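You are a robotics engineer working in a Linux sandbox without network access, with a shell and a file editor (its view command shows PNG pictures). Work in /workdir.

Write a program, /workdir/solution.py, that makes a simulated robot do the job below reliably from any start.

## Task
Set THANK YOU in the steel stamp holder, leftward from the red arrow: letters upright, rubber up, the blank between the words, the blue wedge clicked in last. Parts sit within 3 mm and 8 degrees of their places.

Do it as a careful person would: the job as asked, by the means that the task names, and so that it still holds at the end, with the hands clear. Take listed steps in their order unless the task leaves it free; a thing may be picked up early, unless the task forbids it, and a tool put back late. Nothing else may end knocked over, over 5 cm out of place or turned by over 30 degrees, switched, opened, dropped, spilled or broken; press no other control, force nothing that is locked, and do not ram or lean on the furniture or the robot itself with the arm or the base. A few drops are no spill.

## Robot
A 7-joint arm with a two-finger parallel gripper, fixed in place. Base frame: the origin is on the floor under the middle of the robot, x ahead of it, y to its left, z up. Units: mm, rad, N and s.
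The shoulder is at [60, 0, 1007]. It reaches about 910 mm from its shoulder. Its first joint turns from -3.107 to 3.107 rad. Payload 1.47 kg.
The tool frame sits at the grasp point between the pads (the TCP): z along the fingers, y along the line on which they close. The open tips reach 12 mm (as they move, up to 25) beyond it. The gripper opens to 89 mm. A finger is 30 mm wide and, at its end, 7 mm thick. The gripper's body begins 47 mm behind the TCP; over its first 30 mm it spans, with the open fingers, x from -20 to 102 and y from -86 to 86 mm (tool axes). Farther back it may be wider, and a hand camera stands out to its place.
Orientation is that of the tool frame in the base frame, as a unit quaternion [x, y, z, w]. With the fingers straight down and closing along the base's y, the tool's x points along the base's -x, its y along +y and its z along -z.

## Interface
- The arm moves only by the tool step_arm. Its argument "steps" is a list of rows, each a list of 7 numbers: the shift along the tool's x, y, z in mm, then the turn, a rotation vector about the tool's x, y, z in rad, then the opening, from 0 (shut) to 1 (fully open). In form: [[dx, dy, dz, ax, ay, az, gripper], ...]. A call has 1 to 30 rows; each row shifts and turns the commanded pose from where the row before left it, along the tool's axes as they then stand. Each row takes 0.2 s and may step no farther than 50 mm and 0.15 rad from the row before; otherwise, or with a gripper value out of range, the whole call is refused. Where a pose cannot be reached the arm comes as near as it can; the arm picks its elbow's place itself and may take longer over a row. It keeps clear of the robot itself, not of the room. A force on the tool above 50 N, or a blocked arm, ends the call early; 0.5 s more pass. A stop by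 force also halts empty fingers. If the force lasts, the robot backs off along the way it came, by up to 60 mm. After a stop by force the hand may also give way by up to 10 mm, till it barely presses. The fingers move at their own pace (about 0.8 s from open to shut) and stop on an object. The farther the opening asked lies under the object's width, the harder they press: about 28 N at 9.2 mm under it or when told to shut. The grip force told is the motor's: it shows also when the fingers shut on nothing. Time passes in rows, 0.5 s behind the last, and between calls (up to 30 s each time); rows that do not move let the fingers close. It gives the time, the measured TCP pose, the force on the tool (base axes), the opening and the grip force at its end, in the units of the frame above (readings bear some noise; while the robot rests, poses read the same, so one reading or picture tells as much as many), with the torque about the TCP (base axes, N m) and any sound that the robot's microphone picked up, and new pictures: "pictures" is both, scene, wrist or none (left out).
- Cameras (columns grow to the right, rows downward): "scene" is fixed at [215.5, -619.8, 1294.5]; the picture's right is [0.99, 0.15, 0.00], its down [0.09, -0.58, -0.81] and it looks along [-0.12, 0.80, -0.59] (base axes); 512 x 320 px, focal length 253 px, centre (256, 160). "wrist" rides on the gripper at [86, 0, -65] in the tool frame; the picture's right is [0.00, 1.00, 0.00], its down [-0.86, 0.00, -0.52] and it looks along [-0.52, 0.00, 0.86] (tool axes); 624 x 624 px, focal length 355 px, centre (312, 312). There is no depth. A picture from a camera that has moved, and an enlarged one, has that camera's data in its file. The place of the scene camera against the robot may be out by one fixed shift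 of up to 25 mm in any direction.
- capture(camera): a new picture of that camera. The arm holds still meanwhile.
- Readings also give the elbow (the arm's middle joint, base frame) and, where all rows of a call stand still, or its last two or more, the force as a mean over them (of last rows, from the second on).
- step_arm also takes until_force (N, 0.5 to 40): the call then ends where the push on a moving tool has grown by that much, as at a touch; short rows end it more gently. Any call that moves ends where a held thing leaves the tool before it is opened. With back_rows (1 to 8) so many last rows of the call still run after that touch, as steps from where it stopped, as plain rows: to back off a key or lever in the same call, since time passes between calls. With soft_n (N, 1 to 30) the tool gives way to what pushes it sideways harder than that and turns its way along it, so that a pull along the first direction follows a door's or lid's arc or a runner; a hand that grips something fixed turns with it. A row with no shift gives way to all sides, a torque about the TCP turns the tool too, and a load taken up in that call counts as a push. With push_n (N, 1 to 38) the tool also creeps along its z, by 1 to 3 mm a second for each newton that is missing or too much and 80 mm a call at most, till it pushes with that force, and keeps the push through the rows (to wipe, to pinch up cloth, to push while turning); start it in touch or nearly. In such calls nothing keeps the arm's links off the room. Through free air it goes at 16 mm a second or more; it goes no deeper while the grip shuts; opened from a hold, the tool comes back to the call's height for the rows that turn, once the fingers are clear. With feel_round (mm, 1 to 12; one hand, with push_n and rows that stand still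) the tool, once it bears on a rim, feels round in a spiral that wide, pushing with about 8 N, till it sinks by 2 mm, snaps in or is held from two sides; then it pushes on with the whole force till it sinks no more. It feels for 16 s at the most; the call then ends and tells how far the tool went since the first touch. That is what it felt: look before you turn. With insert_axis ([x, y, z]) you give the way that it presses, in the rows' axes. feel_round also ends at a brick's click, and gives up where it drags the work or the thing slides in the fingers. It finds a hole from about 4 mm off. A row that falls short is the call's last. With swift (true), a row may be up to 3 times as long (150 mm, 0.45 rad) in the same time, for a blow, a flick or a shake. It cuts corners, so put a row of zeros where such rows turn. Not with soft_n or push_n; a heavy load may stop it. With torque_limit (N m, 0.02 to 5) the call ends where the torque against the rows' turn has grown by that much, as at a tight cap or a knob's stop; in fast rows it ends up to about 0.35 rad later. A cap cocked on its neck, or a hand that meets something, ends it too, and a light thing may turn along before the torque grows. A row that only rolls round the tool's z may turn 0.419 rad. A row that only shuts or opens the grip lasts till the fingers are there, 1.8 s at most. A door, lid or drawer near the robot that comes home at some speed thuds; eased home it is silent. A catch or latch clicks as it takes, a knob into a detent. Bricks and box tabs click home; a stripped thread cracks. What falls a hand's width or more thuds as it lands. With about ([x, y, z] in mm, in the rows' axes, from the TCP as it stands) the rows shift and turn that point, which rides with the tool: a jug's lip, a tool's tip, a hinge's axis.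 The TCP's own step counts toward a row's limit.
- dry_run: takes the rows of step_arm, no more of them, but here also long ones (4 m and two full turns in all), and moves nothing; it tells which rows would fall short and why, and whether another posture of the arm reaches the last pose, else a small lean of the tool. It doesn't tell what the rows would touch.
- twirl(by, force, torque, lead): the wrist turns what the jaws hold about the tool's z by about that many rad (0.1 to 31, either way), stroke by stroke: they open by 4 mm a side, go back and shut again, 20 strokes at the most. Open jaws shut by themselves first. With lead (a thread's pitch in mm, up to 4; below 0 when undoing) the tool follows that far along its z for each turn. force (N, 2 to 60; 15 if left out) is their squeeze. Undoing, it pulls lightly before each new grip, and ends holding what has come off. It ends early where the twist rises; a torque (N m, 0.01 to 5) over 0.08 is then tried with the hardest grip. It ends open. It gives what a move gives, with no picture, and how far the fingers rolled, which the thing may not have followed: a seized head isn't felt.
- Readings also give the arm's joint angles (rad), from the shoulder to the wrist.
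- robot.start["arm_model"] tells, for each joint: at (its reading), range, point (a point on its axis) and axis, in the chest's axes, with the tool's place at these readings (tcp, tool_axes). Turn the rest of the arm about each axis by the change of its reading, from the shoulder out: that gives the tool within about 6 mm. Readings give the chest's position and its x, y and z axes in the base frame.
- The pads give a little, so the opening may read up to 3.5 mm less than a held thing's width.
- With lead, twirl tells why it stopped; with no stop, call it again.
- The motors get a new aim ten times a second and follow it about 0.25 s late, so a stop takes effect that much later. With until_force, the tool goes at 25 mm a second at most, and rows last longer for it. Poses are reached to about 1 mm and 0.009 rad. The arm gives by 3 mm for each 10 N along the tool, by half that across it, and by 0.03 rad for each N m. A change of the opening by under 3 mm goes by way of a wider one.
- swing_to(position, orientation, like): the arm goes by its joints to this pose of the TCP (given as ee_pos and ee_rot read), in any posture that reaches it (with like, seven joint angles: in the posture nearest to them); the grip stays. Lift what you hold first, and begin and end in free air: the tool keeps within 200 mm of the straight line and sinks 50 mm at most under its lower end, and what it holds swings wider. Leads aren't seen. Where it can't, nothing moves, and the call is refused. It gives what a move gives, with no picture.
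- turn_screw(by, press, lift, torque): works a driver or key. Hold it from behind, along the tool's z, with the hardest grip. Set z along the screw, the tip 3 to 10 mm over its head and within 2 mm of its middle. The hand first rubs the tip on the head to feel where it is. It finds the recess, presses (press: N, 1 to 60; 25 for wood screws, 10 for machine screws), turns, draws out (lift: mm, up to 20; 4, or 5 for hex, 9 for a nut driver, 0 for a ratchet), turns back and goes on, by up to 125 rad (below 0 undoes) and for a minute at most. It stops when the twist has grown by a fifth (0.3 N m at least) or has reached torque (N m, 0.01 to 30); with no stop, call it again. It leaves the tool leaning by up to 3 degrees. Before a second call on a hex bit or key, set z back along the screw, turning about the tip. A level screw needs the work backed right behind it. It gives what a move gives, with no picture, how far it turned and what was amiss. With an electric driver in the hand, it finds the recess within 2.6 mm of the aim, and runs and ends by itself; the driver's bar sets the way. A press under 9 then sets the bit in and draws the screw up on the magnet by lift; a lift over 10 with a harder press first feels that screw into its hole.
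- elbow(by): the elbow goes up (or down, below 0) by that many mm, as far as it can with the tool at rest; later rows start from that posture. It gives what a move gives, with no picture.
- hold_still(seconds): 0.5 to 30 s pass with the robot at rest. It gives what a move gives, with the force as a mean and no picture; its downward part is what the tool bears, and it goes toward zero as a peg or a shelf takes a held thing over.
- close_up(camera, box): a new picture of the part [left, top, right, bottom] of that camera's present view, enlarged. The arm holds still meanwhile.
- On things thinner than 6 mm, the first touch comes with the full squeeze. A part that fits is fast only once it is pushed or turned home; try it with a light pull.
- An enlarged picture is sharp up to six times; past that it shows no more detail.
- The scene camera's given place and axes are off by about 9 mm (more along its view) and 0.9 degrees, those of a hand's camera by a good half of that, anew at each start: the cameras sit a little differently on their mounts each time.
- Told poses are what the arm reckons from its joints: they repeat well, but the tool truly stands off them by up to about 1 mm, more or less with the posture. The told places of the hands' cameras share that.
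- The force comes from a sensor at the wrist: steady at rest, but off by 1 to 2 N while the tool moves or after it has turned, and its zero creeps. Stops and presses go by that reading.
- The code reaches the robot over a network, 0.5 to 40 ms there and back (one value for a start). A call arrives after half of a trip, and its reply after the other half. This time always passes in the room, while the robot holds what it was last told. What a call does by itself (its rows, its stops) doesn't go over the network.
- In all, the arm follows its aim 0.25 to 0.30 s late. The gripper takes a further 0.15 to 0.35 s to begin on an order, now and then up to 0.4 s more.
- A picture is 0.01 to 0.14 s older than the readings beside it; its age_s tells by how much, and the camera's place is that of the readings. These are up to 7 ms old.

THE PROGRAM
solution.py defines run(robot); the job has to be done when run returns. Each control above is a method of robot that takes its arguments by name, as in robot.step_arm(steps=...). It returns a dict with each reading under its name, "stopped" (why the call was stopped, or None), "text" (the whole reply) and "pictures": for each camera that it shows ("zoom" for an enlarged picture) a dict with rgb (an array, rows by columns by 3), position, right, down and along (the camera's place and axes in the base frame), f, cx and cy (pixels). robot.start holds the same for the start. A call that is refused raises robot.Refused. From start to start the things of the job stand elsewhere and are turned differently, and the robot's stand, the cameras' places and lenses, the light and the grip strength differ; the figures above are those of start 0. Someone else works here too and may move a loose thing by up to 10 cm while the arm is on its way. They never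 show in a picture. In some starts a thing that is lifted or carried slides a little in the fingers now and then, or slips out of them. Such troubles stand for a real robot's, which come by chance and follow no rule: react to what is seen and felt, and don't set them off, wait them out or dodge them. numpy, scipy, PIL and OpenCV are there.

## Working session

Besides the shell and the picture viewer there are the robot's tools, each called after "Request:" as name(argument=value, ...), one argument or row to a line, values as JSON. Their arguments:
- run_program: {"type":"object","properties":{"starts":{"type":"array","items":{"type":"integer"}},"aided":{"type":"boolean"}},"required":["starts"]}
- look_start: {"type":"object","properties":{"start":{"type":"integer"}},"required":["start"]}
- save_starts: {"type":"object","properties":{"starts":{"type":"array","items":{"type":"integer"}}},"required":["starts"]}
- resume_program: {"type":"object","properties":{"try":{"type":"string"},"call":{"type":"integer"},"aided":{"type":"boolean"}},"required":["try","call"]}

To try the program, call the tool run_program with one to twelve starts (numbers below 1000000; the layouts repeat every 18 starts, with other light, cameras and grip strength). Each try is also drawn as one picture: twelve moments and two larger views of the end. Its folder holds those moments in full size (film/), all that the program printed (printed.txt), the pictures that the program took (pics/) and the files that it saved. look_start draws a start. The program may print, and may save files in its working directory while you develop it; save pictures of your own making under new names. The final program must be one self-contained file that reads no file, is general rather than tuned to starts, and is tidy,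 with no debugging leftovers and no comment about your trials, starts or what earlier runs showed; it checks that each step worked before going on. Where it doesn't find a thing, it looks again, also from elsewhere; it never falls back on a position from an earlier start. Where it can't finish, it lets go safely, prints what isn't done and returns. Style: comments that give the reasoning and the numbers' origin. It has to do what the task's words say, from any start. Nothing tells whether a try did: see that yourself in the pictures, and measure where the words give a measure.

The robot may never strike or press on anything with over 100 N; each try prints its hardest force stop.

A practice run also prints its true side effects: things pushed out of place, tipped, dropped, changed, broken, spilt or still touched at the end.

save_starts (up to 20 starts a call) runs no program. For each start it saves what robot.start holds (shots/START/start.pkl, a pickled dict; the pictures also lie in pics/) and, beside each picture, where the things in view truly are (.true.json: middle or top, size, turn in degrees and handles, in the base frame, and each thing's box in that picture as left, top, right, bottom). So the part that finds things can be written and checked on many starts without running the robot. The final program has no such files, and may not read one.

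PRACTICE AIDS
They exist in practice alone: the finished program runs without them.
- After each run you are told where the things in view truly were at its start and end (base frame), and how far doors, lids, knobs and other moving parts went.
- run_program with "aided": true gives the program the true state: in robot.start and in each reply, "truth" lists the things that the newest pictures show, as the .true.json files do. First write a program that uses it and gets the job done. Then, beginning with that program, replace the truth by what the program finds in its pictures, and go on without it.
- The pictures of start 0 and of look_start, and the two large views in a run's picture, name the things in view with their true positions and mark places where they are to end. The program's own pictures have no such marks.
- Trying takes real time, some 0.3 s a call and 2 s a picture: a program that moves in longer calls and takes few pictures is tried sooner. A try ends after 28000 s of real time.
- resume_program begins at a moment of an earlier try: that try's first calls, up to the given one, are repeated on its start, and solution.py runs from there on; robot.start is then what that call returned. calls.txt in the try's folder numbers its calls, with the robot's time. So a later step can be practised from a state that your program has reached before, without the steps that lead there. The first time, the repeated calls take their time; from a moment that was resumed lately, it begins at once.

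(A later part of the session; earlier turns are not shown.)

View /workdir/dev/a.png

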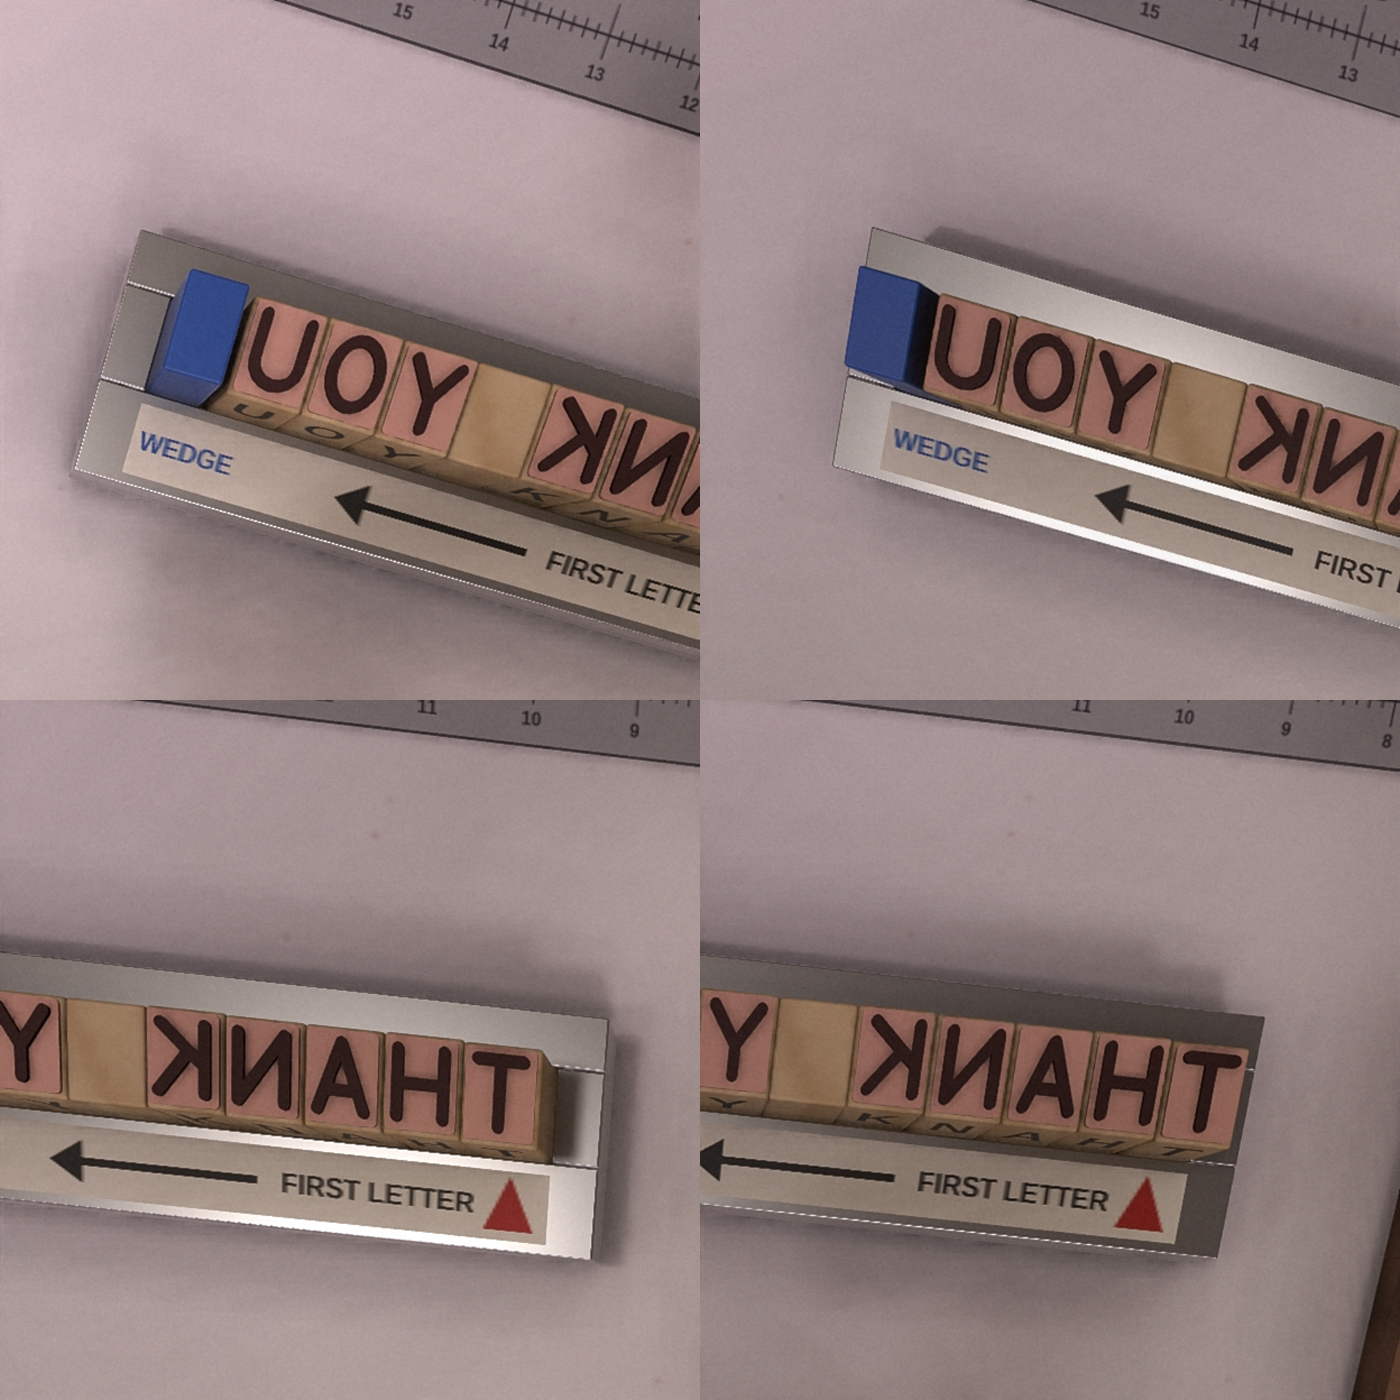

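View /workdir/runs/036_start104/film.png

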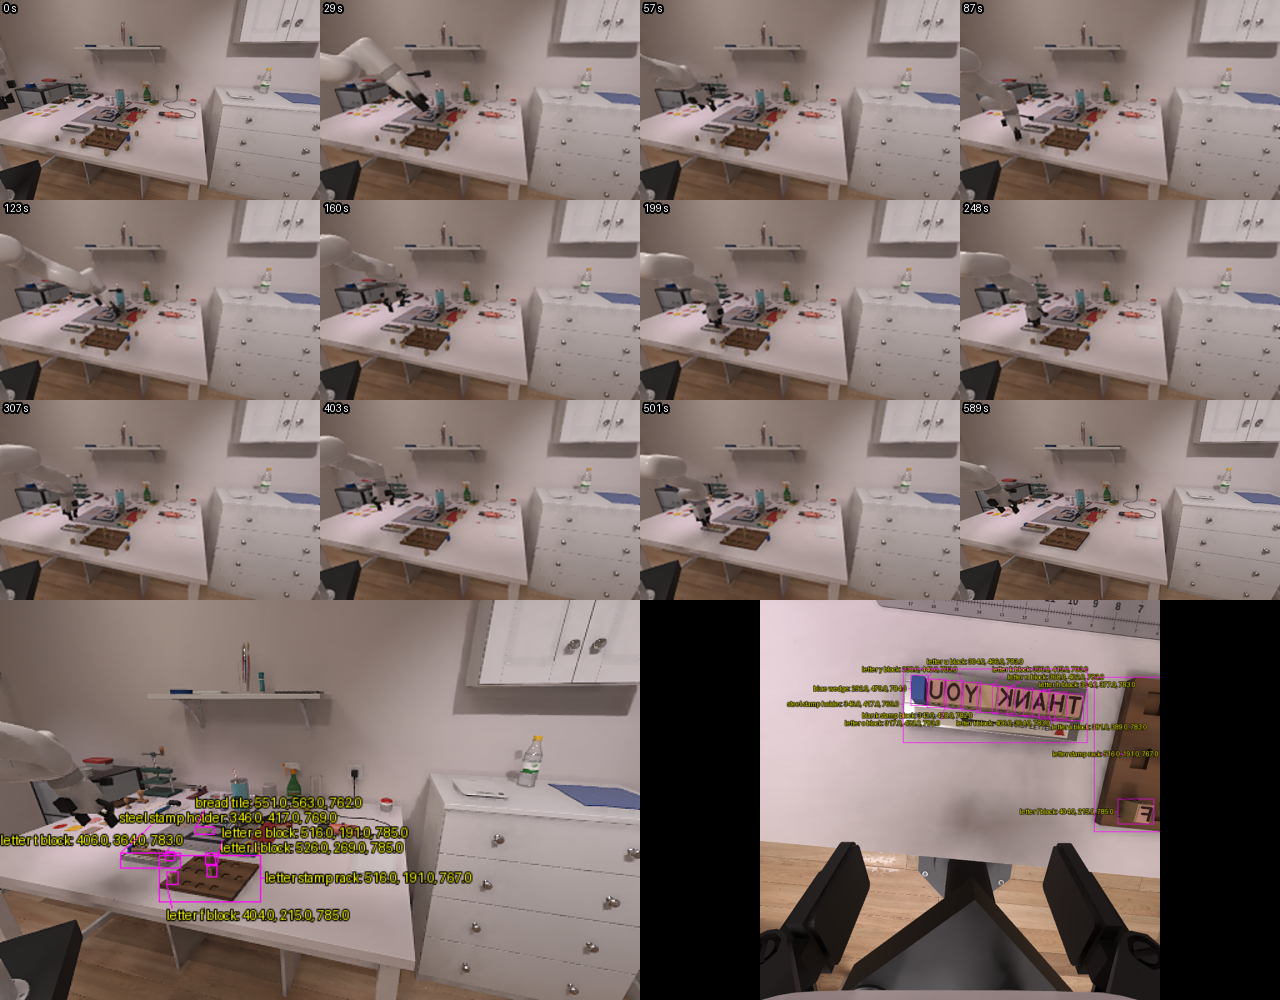

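Request:
run_program(
  starts=[109,110,111,112,113,114,115,116,117],
  aided=false,
)

```text
start 109: the program ran to its end; ended at 728 s after 480 calls; force stops 0; side effects: none; picture: runs/037_start109/film.png
truly, at the start (base frame, mm): letter t block middle [617.0, 101.0, 777.0], turned 126.0 degrees; letter h block middle [346.0, 349.0, 777.0], turned -21.0 degrees; letter a block middle [506.0, 155.0, 777.0], turned 67.0 degrees; letter n block middle [464.0, 203.0, 777.0], turned -132.0 degrees; letter k block middle [450.0, 249.0, 777.0], turned 90.0 degrees; blank stamp block middle [553.0, 296.0, 784.0], turned -45.0 degrees; letter y block middle [562.0, 109.0, 777.0], turned -144.0 degrees; letter o block middle [521.0, 397.0, 777.0], turned -50.0 degrees; letter u block middle [727.0, 203.0, 777.0], turned -65.0 degrees; blue wedge middle [712.0, 115.0, 778.0], turned -151.0 degrees; letter f block middle [475.0, 286.0, 785.0], turned -45.0 degrees; steel stamp holder middle [417.0, 488.0, 769.0], turned -45.0 degrees; letter e block middle [587.0, 262.0, 785.0], turned -45.0 degrees; letter l block middle [597.0, 340.0, 785.0], turned -45.0 degrees; letter stamp rack middle [587.0, 262.0, 767.0], turned -45.0 degrees
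truly, at the end (base frame, mm): letter t block middle [477.0, 435.0, 783.0], turned -45.0 degrees; letter h block middle [465.0, 448.0, 783.0], turned -45.0 degrees; letter a block middle [452.0, 460.0, 783.0], turned -45.0 degrees; letter n block middle [439.0, 473.0, 783.0], turned 135.0 degrees; letter k block middle [427.0, 486.0, 783.0], turned -45.0 degrees; blank stamp block middle [414.0, 499.0, 782.0], turned 135.0 degrees; letter y block middle [401.0, 511.0, 783.0], turned -45.0 degrees; letter o block middle [389.0, 524.0, 783.0], turned -45.0 degrees; letter u block middle [376.0, 537.0, 783.0], turned -45.0 degrees; blue wedge middle [363.0, 550.0, 784.0], turned -45.0 degrees; steel stamp holder middle [417.0, 488.0, 769.0], turned -45.0 degrees; letter f block middle [475.0, 286.0, 785.0], turned -45.0 degrees; letter e block middle [587.0, 262.0, 785.0], turned -45.0 degrees; letter stamp rack middle [587.0, 262.0, 767.0], turned -45.0 degrees; bread tile middle [622.0, 634.0, 762.0], turned -46.0 degrees; grey craft mat middle [672.0, 601.0, 761.0], turned -45.0 degrees
truly, parts that move: inner tile bottom flap turns from 180 (shut) to 0 (open) degrees: 12.1 at the start, 12.1 to 12.1 on the way, 12.1 at the end; inner tile left flap turns from 180 (shut) to 0 (open) degrees: 16.1 at the start, 16.1 to 16.1 on the way, 16.1 at the end; inner tile right flap turns from 180 (shut) to 0 (open) degrees: 28.1 at the start, 28.1 to 28.1 on the way, 28.1 at the end; outer tile bottom flap turns from 180 (shut) to 0 (open) degrees: 10.1 at the start, 10.1 to 10.1 on the way, 10.1 at the end
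Looking again: a move fell short (stopped in row 10: the held thing left the tool; the commanded pose is now the measured one).
Looking again: a move fell short (stopped in row 30: the held thing left the tool; the commanded pose is now the measured one).
THANK YOU is set and the wedge has clicked in.

start 110: the program ran to its end; ended at 812 s after 521 calls; force stops 0; side effects: none; picture: runs/037_start110/film.png
truly, at the start (base frame, mm): letter t block middle [757.0, 35.0, 777.0], turned 81.0 degrees; letter h block middle [367.0, 192.0, 777.0], turned 141.0 degrees; letter a block middle [518.0, 37.0, 777.0], turned -126.0 degrees; letter n block middle [461.0, 211.0, 777.0], turned -91.0 degrees; letter k block middle [536.0, 1.0, 777.0], turned -49.0 degrees; blank stamp block middle [553.0, 154.0, 784.0], turned -45.0 degrees; letter y block middle [588.0, -43.0, 777.0], turned 151.0 degrees; letter o block middle [315.0, 266.0, 777.0], turned 42.0 degrees; letter u block middle [684.0, -62.0, 777.0], turned -109.0 degrees; blue wedge middle [655.0, 52.0, 786.0], turned -45.0 degrees; letter e block middle [587.0, 120.0, 785.0], turned -45.0 degrees; letter f block middle [475.0, 144.0, 785.0], turned -45.0 degrees; letter stamp rack middle [587.0, 120.0, 767.0], turned -45.0 degrees; letter l block middle [597.0, 198.0, 785.0], turned -45.0 degrees; printed box card middle [752.0, 229.0, 762.0], turned -63.0 degrees; steel stamp holder middle [417.0, 346.0, 769.0], turned -45.0 degrees
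truly, at the end (base frame, mm): letter t block middle [477.0, 293.0, 783.0], turned -45.0 degrees; letter h block middle [464.0, 306.0, 783.0], turned -45.0 degrees; letter a block middle [452.0, 319.0, 783.0], turned -45.0 degrees; letter n block middle [439.0, 331.0, 783.0], turned -45.0 degrees; letter k block middle [426.0, 344.0, 783.0], turned -45.0 degrees; blank stamp block middle [414.0, 357.0, 782.0], turned 135.0 degrees; letter y block middle [401.0, 369.0, 783.0], turned -45.0 degrees; letter o block middle [388.0, 382.0, 783.0], turned -45.0 degrees; letter u block middle [375.0, 395.0, 783.0], turned -45.0 degrees; blue wedge middle [362.0, 408.0, 784.0], turned -45.0 degrees; steel stamp holder middle [417.0, 346.0, 769.0], turned -45.0 degrees; letter f block middle [475.0, 144.0, 785.0], turned -45.0 degrees; letter l block middle [597.0, 198.0, 785.0], turned -45.0 degrees; letter e block middle [587.0, 120.0, 785.0], turned -45.0 degrees; letter stamp rack middle [587.0, 120.0, 767.0], turned -45.0 degrees; bread tile middle [622.0, 492.0, 762.0], turned -46.0 degrees
truly, parts that move: inner tile bottom flap turns from 180 (shut) to 0 (open) degrees: 12.1 at the start, 12.1 to 12.1 on the way, 12.1 at the end; inner tile left flap turns from 180 (shut) to 0 (open) degrees: 16.1 at the start, 16.1 to 16.1 on the way, 16.1 at the end; outer tile bottom flap turns from 180 (shut) to 0 (open) degrees: 10.1 at the start, 10.1 to 10.1 on the way, 10.1 at the end
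Looking again: a move fell short (stopped in row 3: the held thing left the tool; the commanded pose is now the measured one).
Looking again: a move fell short (stopped in row 14: the held thing left the tool; the commanded pose is now the measured one).
Looking again: a move fell short (stopped in row 3: the held thing left the tool; the commanded pose is now the measured one).
THANK YOU is set and the wedge has clicked in.

start 111: the program ran to its end; ended at 775 s after 506 calls; force stops 0; side effects: none; picture: runs/037_start111/film.png
truly, at the start (base frame, mm): letter t block middle [651.0, -6.0, 777.0], turned 112.0 degrees; letter h block middle [526.0, 77.0, 769.0], turned 143.0 degrees; letter a block middle [550.0, 53.0, 777.0], turned 107.0 degrees; letter n block middle [480.0, 129.0, 777.0], turned -112.0 degrees; letter k block middle [763.0, 43.0, 777.0], turned 112.0 degrees; blank stamp block middle [805.0, 81.0, 776.0], turned 10.0 degrees; letter y block middle [468.0, 279.0, 777.0], turned -87.0 degrees; letter o block middle [829.0, 38.0, 777.0], turned -74.0 degrees; letter u block middle [401.0, 319.0, 777.0], turned -98.0 degrees; blue wedge middle [690.0, 88.0, 786.0], turned -45.0 degrees; letter f block middle [510.0, 180.0, 785.0], turned -45.0 degrees; steel stamp holder middle [452.0, 382.0, 769.0], turned -45.0 degrees; letter e block middle [622.0, 156.0, 785.0], turned -45.0 degrees; letter l block middle [632.0, 234.0, 785.0], turned -45.0 degrees; letter stamp rack middle [622.0, 156.0, 767.0], turned -45.0 degrees
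truly, at the end (base frame, mm): letter t block middle [513.0, 329.0, 783.0], turned -45.0 degrees; letter h block middle [500.0, 342.0, 783.0], turned 135.0 degrees; letter a block middle [487.0, 354.0, 783.0], turned -45.0 degrees; letter n block middle [475.0, 367.0, 783.0], turned 135.0 degrees; letter k block middle [462.0, 380.0, 783.0], turned -45.0 degrees; blank stamp block middle [449.0, 393.0, 782.0], turned 135.0 degrees; letter y block middle [436.0, 405.0, 783.0], turned -45.0 degrees; letter o block middle [424.0, 418.0, 783.0], turned 135.0 degrees; letter u block middle [410.0, 430.0, 783.0], turned -45.0 degrees; blue wedge middle [398.0, 443.0, 784.0], turned 135.0 degrees; steel stamp holder middle [452.0, 382.0, 769.0], turned -45.0 degrees; letter f block middle [510.0, 180.0, 785.0], turned -45.0 degrees; letter l block middle [632.0, 234.0, 785.0], turned -45.0 degrees; letter e block middle [622.0, 156.0, 785.0], turned -45.0 degrees; letter stamp rack middle [622.0, 156.0, 767.0], turned -45.0 degrees; bread tile middle [657.0, 528.0, 762.0], turned -46.0 degrees
truly, parts that move: inner tile bottom flap turns from 180 (shut) to 0 (open) degrees: 12.1 at the start, 12.1 to 12.1 on the way, 12.1 at the end; inner tile left flap turns from 180 (shut) to 0 (open) degrees: 16.1 at the start, 16.1 to 16.1 on the way, 16.1 at the end; outer tile bottom flap turns from 180 (shut) to 0 (open) degrees: 10.1 at the start, 10.1 to 10.1 on the way, 10.1 at the end
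Looking again: a move fell short (stopped in row 15: the held thing left the tool; the commanded pose is now the measured one).
Looking again: a move fell short (stopped in row 27: the held thing left the tool; the commanded pose is now the measured one).
THANK YOU is set and the wedge has clicked in.

start 112: the program ran to its end; ended at 399 s after 315 calls; force stops 0; side effects: none; picture: runs/037_start112/film.png
truly, at the start (base frame, mm): letter t block middle [844.0, 11.0, 777.0], turned -36.0 degrees; letter h block middle [737.0, 129.0, 785.0], turned -45.0 degrees; letter a block middle [748.0, -117.0, 777.0], turned -148.0 degrees; letter n block middle [675.0, -44.0, 777.0], turned 127.0 degrees; letter k block middle [554.0, 44.0, 777.0], turned 38.0 degrees; blank stamp block middle [794.0, -75.0, 776.0], turned 91.0 degrees; letter y block middle [637.0, -21.0, 777.0], turned 165.0 degrees; letter o block middle [540.0, 201.0, 777.0], turned 170.0 degrees; letter u block middle [727.0, 51.0, 785.0], turned -45.0 degrees; blue wedge middle [761.0, 17.0, 786.0], turned -45.0 degrees; steel stamp holder middle [523.0, 311.0, 769.0], turned -45.0 degrees
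truly, at the end (base frame, mm): letter t block middle [579.0, 269.0, 786.0], turned -44.0 degrees; letter h block middle [737.0, 129.0, 785.0], turned -45.0 degrees; letter a block middle [748.0, -117.0, 777.0], turned -148.0 degrees; letter n block middle [675.0, -44.0, 777.0], turned 127.0 degrees; letter k block middle [554.0, 44.0, 777.0], turned 38.0 degrees; blank stamp block middle [794.0, -75.0, 776.0], turned 91.0 degrees; letter y block middle [637.0, -21.0, 777.0], turned 165.0 degrees; letter o block middle [540.0, 201.0, 777.0], turned 170.0 degrees; letter u block middle [727.0, 51.0, 785.0], turned -45.0 degrees; blue wedge middle [761.0, 17.0, 786.0], turned -45.0 degrees; steel stamp holder middle [523.0, 311.0, 769.0], turned -45.0 degrees; letter f block middle [581.0, 109.0, 785.0], turned -45.0 degrees; letter l block middle [703.0, 163.0, 785.0], turned -45.0 degrees; letter e block middle [693.0, 85.0, 785.0], turned -45.0 degrees; letter stamp rack middle [693.0, 85.0, 767.0], turned -45.0 degrees; bread tile middle [728.0, 457.0, 762.0], turned -46.0 degrees
truly, parts that move: inner tile bottom flap turns from 180 (shut) to 0 (open) degrees: 12.1 at the start, 12.1 to 12.1 on the way, 12.1 at the end; inner tile left flap turns from 180 (shut) to 0 (open) degrees: 16.1 at the start, 16.1 to 16.1 on the way, 16.1 at the end; outer tile bottom flap turns from 180 (shut) to 0 (open) degrees: 10.1 at the start, 10.1 to 10.1 on the way, 10.1 at the end
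Looking again: T met something above the slot.
Looking again: there is no way to get hold of T.
Looking again: there is no way to get hold of T.
Looking again: there is no way to get hold of T.
Looking again: there is no way to get hold of T.
Looking again: there is no way to get hold of T.
Looking again: there is no way to get hold of T.
Looking again: there is no way to get hold of T.
Not finished: too many steps failed.  Not set: T, H, A, N, K, blank, Y, O, U, wedge.

start 113: the program ran to its end; ended at 740 s after 489 calls; force stops 0; side effects: none; picture: runs/037_start113/film.png
truly, at the start (base frame, mm): letter t block middle [522.0, 86.0, 777.0], turned 4.0 degrees; letter h block middle [674.0, 223.0, 785.0], turned -46.0 degrees; letter a block middle [725.0, -6.0, 777.0], turned -118.0 degrees; letter n block middle [603.0, 22.0, 777.0], turned 109.0 degrees; letter k block middle [744.0, 58.0, 777.0], turned 35.0 degrees; blank stamp block middle [364.0, 257.0, 776.0], turned 54.0 degrees; letter y block middle [552.0, 171.0, 785.0], turned -46.0 degrees; letter o block middle [425.0, 249.0, 777.0], turned -63.0 degrees; letter u block middle [460.0, 150.0, 777.0], turned 79.0 degrees; blue wedge middle [696.0, 111.0, 786.0], turned -46.0 degrees; letter f block middle [518.0, 206.0, 785.0], turned -46.0 degrees
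truly, at the end (base frame, mm): letter t block middle [513.0, 329.0, 783.0], turned -45.0 degrees; letter h block middle [500.0, 341.0, 783.0], turned -45.0 degrees; letter a block middle [487.0, 354.0, 783.0], turned -45.0 degrees; letter n block middle [474.0, 367.0, 783.0], turned 135.0 degrees; letter k block middle [462.0, 380.0, 783.0], turned -45.0 degrees; blank stamp block middle [449.0, 393.0, 782.0], turned 135.0 degrees; letter y block middle [436.0, 405.0, 783.0], turned -45.0 degrees; letter o block middle [424.0, 418.0, 783.0], turned -45.0 degrees; letter u block middle [411.0, 431.0, 783.0], turned -45.0 degrees; blue wedge middle [398.0, 444.0, 784.0], turned 135.0 degrees; steel stamp holder middle [452.0, 382.0, 769.0], turned -45.0 degrees; letter f block middle [518.0, 206.0, 785.0], turned -46.0 degrees; letter l block middle [641.0, 258.0, 785.0], turned -46.0 degrees; letter e block middle [629.0, 180.0, 785.0], turned -46.0 degrees; letter stamp rack middle [629.0, 180.0, 767.0], turned -46.0 degrees; bread tile middle [657.0, 528.0, 762.0], turned -46.0 degrees
truly, parts that move: inner tile bottom flap turns from 180 (shut) to 0 (open) degrees: 12.1 at the start, 12.1 to 12.1 on the way, 12.1 at the end; outer tile bottom flap turns from 180 (shut) to 0 (open) degrees: 10.1 at the start, 10.1 to 10.1 on the way, 10.1 at the end; inner tile left flap turns from 180 (shut) to 0 (open) degrees: 16.1 at the start, 16.1 to 16.1 on the way, 16.1 at the end
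Looking again: a move fell short (stopped in row 10: the held thing left the tool; the commanded pose is now the measured one).
Looking again: the fingers did not shut on O as they should.
THANK YOU is set and the wedge has clicked in.

start 114: the program ran to its end; ended at 731 s after 468 calls; force stops 0; side effects: none; picture: runs/037_start114/film.png
truly, at the start (base frame, mm): letter t block middle [468.0, 251.0, 777.0], turned -119.0 degrees; letter h block middle [472.0, 197.0, 777.0], turned -57.0 degrees; letter a block middle [498.0, 300.0, 777.0], turned -165.0 degrees; letter n block middle [803.0, 93.0, 777.0], turned -38.0 degrees; letter k block middle [776.0, 58.0, 777.0], turned -132.0 degrees; blank stamp block middle [581.0, 85.0, 776.0], turned 48.0 degrees; letter y block middle [658.0, 13.0, 777.0], turned 36.0 degrees; letter o block middle [407.0, 331.0, 777.0], turned 150.0 degrees; letter u block middle [693.0, -16.0, 777.0], turned 12.0 degrees; blue wedge middle [816.0, 128.0, 767.0], turned 35.0 degrees; letter f block middle [546.0, 215.0, 785.0], turned -45.0 degrees; letter e block middle [658.0, 191.0, 785.0], turned -45.0 degrees; letter stamp rack middle [658.0, 191.0, 767.0], turned -45.0 degrees; letter l block middle [667.0, 269.0, 785.0], turned -45.0 degrees
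truly, at the end (base frame, mm): letter t block middle [548.0, 364.0, 783.0], turned -45.0 degrees; letter h block middle [536.0, 377.0, 783.0], turned 135.0 degrees; letter a block middle [523.0, 390.0, 783.0], turned -45.0 degrees; letter n block middle [510.0, 402.0, 783.0], turned -45.0 degrees; letter k block middle [497.0, 415.0, 783.0], turned -45.0 degrees; blank stamp block middle [485.0, 428.0, 782.0], turned -45.0 degrees; letter y block middle [472.0, 441.0, 783.0], turned -45.0 degrees; letter o block middle [459.0, 454.0, 783.0], turned -45.0 degrees; letter u block middle [445.0, 467.0, 783.0], turned -45.0 degrees; blue wedge middle [433.0, 479.0, 784.0], turned 135.0 degrees; steel stamp holder middle [488.0, 417.0, 769.0], turned -45.0 degrees; letter f block middle [546.0, 215.0, 785.0], turned -45.0 degrees; letter l block middle [667.0, 269.0, 785.0], turned -45.0 degrees; inner tile bottom flap middle [667.0, 538.0, 763.0], turned to 12.1 degrees (shut 180.0, open 0.0); letter stamp rack middle [658.0, 191.0, 767.0], turned -45.0 degrees; inner tile left flap middle [669.0, 588.0, 763.0], turned to 16.1 degrees (shut 180.0, open 0.0)
truly, parts that move: inner tile bottom flap turns from 180 (shut) to 0 (open) degrees: 12.1 at the start, 12.1 to 12.1 on the way, 12.1 at the end; inner tile left flap turns from 180 (shut) to 0 (open) degrees: 16.1 at the start, 16.1 to 16.1 on the way, 16.1 at the end; outer tile bottom flap turns from 180 (shut) to 0 (open) degrees: 10.1 at the start, 10.1 to 10.1 on the way, 10.1 at the end; inner tile right flap turns from 180 (shut) to 0 (open) degrees: 28.1 at the start, 28.1 to 28.1 on the way, 28.1 at the end
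Looking again: the fingers did not shut on Y as they should.
THANK YOU is set and the wedge has clicked in.

start 115: the program ran to its end; ended at 1085 s after 881 calls; force stops 0; side effects: type o on the floor; picture: runs/037_start115/film.png
truly, at the start (base frame, mm): letter t block middle [432.0, 239.0, 777.0], turned -157.0 degrees; letter h block middle [528.0, 281.0, 769.0], turned 129.0 degrees; letter a block middle [471.0, 69.0, 777.0], turned 23.0 degrees; letter n block middle [543.0, 77.0, 785.0], turned -45.0 degrees; letter k block middle [590.0, -55.0, 777.0], turned 92.0 degrees; blank stamp block middle [504.0, 37.0, 776.0], turned -42.0 degrees; letter y block middle [650.0, -69.0, 777.0], turned 129.0 degrees; letter o block middle [535.0, -10.0, 777.0], turned -29.0 degrees; letter u block middle [735.0, 42.0, 777.0], turned -159.0 degrees; blue wedge middle [720.0, -40.0, 778.0], turned 79.0 degrees; letter f block middle [475.0, 144.0, 785.0], turned -45.0 degrees; letter e block middle [587.0, 120.0, 785.0], turned -45.0 degrees; steel stamp holder middle [417.0, 347.0, 769.0], turned -45.0 degrees; letter l block middle [597.0, 198.0, 785.0], turned -45.0 degrees; letter stamp rack middle [587.0, 120.0, 767.0], turned -45.0 degrees
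truly, at the end (base frame, mm): letter t block middle [478.0, 294.0, 783.0], turned -45.0 degrees; letter h block middle [465.0, 306.0, 783.0], turned -45.0 degrees; letter a block middle [452.0, 319.0, 783.0], turned -45.0 degrees; letter n block middle [439.0, 332.0, 783.0], turned 135.0 degrees; letter k block middle [427.0, 345.0, 783.0], turned -45.0 degrees; blank stamp block middle [414.0, 357.0, 782.0], turned -45.0 degrees; letter y block middle [401.0, 370.0, 783.0], turned -45.0 degrees; letter o block middle [422.0, -636.0, 9.0], turned 82.0 degrees; letter u block middle [735.0, 42.0, 777.0], turned -159.0 degrees; blue wedge middle [720.0, -40.0, 778.0], turned 79.0 degrees
truly, parts that move: inner tile bottom flap turns from 180 (shut) to 0 (open) degrees: 12.1 at the start, 12.1 to 12.1 on the way, 12.1 at the end; inner tile left flap turns from 180 (shut) to 0 (open) degrees: 16.1 at the start, 16.1 to 16.1 on the way, 16.1 at the end; outer tile bottom flap turns from 180 (shut) to 0 (open) degrees: 10.1 at the start, 10.1 to 10.1 on the way, 10.1 at the end; outer tile left flap turns from 180 (shut) to 0 (open) degrees: 9.1 at the start, 9.1 to 9.1 on the way, 9.1 at the end; outer tile right flap turns from 180 (shut) to 0 (open) degrees: 14.1 at the start, 14.1 to 14.1 on the way, 14.1 at the end; outer tile top flap turns from 180 (shut) to 0 (open) degrees: 30.1 at the start, 30.1 to 30.1 on the way, 30.1 at the end; inner tile right flap turns from 180 (shut) to 0 (open) degrees: 28.1 at the start, 28.1 to 28.1 on the way, 28.1 at the end
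Looking again: a move fell short (stopped in row 13: the held thing left the tool; the commanded pose is now the measured one).
Looking again: O is not found.
Looking again: O is not found.
Looking again: O is not found.
Looking again: O is not found.
Looking again: O is not found.
Looking again: O is not found.
Looking again: O is not found.
Not finished: too many steps failed.  Not set: O, U, wedge.

start 116: the program ran to its end; ended at 1269 s after 568 calls; force stops 1, the hardest at 50 N; side effects: none; picture: runs/037_start116/film.png
truly, at the start (base frame, mm): letter t block middle [528.0, 222.0, 769.0], turned 140.0 degrees; letter h block middle [447.0, 236.0, 777.0], turned 99.0 degrees; letter a block middle [601.0, 3.0, 777.0], turned 98.0 degrees; letter n block middle [750.0, -19.0, 777.0], turned 140.0 degrees; letter k block middle [499.0, 182.0, 777.0], turned 119.0 degrees; blank stamp block middle [753.0, -89.0, 776.0], turned -59.0 degrees; letter y block middle [733.0, 128.0, 786.0], turned 45.0 degrees; letter o block middle [633.0, 232.0, 785.0], turned -45.0 degrees; letter u block middle [541.0, 32.0, 777.0], turned 99.0 degrees; blue wedge middle [842.0, 45.0, 778.0], turned 103.0 degrees
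truly, at the end (base frame, mm): letter t block middle [548.0, 294.0, 783.0], turned -45.0 degrees; letter h block middle [535.0, 306.0, 783.0], turned 135.0 degrees; letter a block middle [522.0, 319.0, 783.0], turned -45.0 degrees; letter n block middle [510.0, 332.0, 783.0], turned -45.0 degrees; letter k block middle [497.0, 344.0, 783.0], turned -45.0 degrees; blank stamp block middle [484.0, 357.0, 782.0], turned 135.0 degrees; letter y block middle [471.0, 370.0, 783.0], turned -45.0 degrees; letter o block middle [459.0, 382.0, 783.0], turned 135.0 degrees; letter u block middle [446.0, 395.0, 783.0], turned -45.0 degrees; blue wedge middle [433.0, 408.0, 784.0], turned -45.0 degrees; steel stamp holder middle [488.0, 347.0, 769.0], turned -45.0 degrees; letter f block middle [547.0, 146.0, 785.0], turned -45.0 degrees; inner tile bottom flap middle [667.0, 467.0, 763.0], turned to 12.1 degrees (shut 180.0, open 0.0); inner tile left flap middle [669.0, 517.0, 763.0], turned to 16.1 degrees (shut 180.0, open 0.0); outer tile bottom flap middle [608.0, 587.0, 763.0], turned to 10.1 degrees (shut 180.0, open 0.0); letter stamp rack middle [658.0, 122.0, 767.0], turned -45.0 degrees
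truly, parts that move: inner tile bottom flap turns from 180 (shut) to 0 (open) degrees: 12.1 at the start, 12.1 to 12.1 on the way, 12.1 at the end; inner tile left flap turns from 180 (shut) to 0 (open) degrees: 16.1 at the start, 16.1 to 16.1 on the way, 16.1 at the end; outer tile bottom flap turns from 180 (shut) to 0 (open) degrees: 10.1 at the start, 10.1 to 10.1 on the way, 10.1 at the end; outer tile left flap turns from 180 (shut) to 0 (open) degrees: 9.1 at the start, 9.1 to 9.1 on the way, 9.1 at the end; outer tile right flap turns from 180 (shut) to 0 (open) degrees: 14.1 at the start, 14.1 to 14.1 on the way, 14.1 at the end
Looking again: Y was jammed in the rack.
THANK YOU is set and the wedge has clicked in.

start 117: the program ran to its end; ended at 677 s after 424 calls; force stops 0; side effects: none; picture: runs/037_start117/film.png
truly, at the start (base frame, mm): letter t block middle [440.0, 234.0, 777.0], turned -57.0 degrees; letter h block middle [525.0, 146.0, 777.0], turned 67.0 degrees; letter a block middle [564.0, 110.0, 777.0], turned 93.0 degrees; letter n block middle [656.0, 24.0, 777.0], turned -45.0 degrees; letter k block middle [772.0, 177.0, 777.0], turned 70.0 degrees; blank stamp block middle [588.0, 260.0, 784.0], turned -45.0 degrees; letter y block middle [428.0, 380.0, 777.0], turned 49.0 degrees; letter o block middle [437.0, 321.0, 777.0], turned -39.0 degrees; letter u block middle [378.0, 299.0, 777.0], turned 87.0 degrees; blue wedge middle [761.0, 110.0, 778.0], turned -134.0 degrees; letter f block middle [510.0, 251.0, 785.0], turned -45.0 degrees; steel stamp holder middle [452.0, 453.0, 769.0], turned -45.0 degrees; letter l block middle [632.0, 304.0, 785.0], turned -45.0 degrees; letter e block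 middle [622.0, 227.0, 785.0], turned -45.0 degrees; letter stamp rack middle [622.0, 227.0, 767.0], turned -45.0 degrees
truly, at the end (base frame, mm): letter t block middle [512.0, 399.0, 783.0], turned -45.0 degrees; letter h block middle [499.0, 412.0, 783.0], turned 135.0 degrees; letter a block middle [487.0, 425.0, 783.0], turned -45.0 degrees; letter n block middle [474.0, 438.0, 783.0], turned 135.0 degrees; letter k block middle [462.0, 450.0, 783.0], turned -45.0 degrees; blank stamp block middle [449.0, 463.0, 782.0], turned 135.0 degrees; letter y block middle [436.0, 476.0, 783.0], turned -45.0 degrees; letter o block middle [423.0, 489.0, 783.0], turned 135.0 degrees; letter u block middle [411.0, 501.0, 783.0], turned -45.0 degrees; blue wedge middle [398.0, 514.0, 784.0], turned 135.0 degrees; steel stamp holder middle [452.0, 453.0, 769.0], turned -45.0 degrees; letter f block middle [510.0, 251.0, 785.0], turned -45.0 degrees; letter l block middle [632.0, 304.0, 785.0], turned -45.0 degrees; letter stamp rack middle [622.0, 227.0, 767.0], turned -45.0 degrees; grey craft mat middle [707.0, 566.0, 761.0], turned -45.0 degrees
truly, parts that move: inner tile bottom flap turns from 180 (shut) to 0 (open) degrees: 12.1 at the start, 12.1 to 12.1 on the way, 12.1 at the end; inner tile left flap turns from 180 (shut) to 0 (open) degrees: 16.1 at the start, 16.1 to 16.1 on the way, 16.1 at the end; outer tile bottom flap turns from 180 (shut) to 0 (open) degrees: 10.1 at the start, 10.1 to 10.1 on the way, 10.1 at the end
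Looking again: Y sits too badly in the hand to go into the slot.
THANK YOU is set and the wedge has clicked in.
```

```bash
cd /workdir && ls runs | tail -30 && ls runs/037_start112 runs/037_start112/pics | head -80 && cat runs/037_start112/printed.txt
```

```text
034_start34
034_start35
035_start36
035_start37
035_start38
035_start39
035_start40
035_start41
035_start42
035_start43
035_start44
035_start45
036_start100
036_start101
036_start102
036_start103
036_start104
036_start105
036_start106
036_start107
036_start108
037_start109
037_start110
037_start111
037_start112
037_start113
037_start114
037_start115
037_start116
037_start117
runs/037_start112:
calls.txt
film
film.png
pics
printed.txt
solution.py

runs/037_start112/pics:
000_scene.json
000_scene.png
000_wrist.json
000_wrist.png
002_wrist.json
002_wrist.png
005_zoom.json
005_zoom.png
007_zoom.json
007_zoom.png
009_zoom.json
009_zoom.png
012_zoom.json
012_zoom.png
015_zoom.json
015_zoom.png
017_zoom.json
017_zoom.png
019_zoom.json
019_zoom.png
023_wrist.json
023_wrist.png
025_wrist.json
025_wrist.png
027_wrist.json
027_wrist.png
029_wrist.json
029_wrist.png
032_wrist.json
032_wrist.png
034_zoom.json
034_zoom.png
037_zoom.json
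037_zoom.png
039_zoom.json
039_zoom.png
041_zoom.json
041_zoom.png
044_zoom.json
044_zoom.png
046_zoom.json
046_zoom.png
048_zoom.json
048_zoom.png
051_zoom.json
051_zoom.png
053_zoom.json
053_zoom.png
056_zoom.json
056_zoom.png
058_zoom.json
058_zoom.png
060_zoom.json
060_zoom.png
063_zoom.json
063_zoom.png
065_zoom.json
065_zoom.png
067_zoom.json
067_zoom.png
070_zoom.json
070_zoom.png
072_zoom.json
072_zoom.png
074_zoom.json
074_zoom.png
077_zoom.json
077_zoom.png
079_zoom.json
079_zoom.png
083_zoom.json
Looking again: T met something above the slot.
Looking again: there is no way to get hold of T.
Looking again: there is no way to get hold of T.
Looking again: there is no way to get hold of T.
Looking again: there is no way to get hold of T.
Looking again: there is no way to get hold of T.
Looking again: there is no way to get hold of T.
Looking again: there is no way to get hold of T.
Not finished: too many steps failed.  Not set: T, H, A, N, K, blank, Y, O, U, wedge.
```

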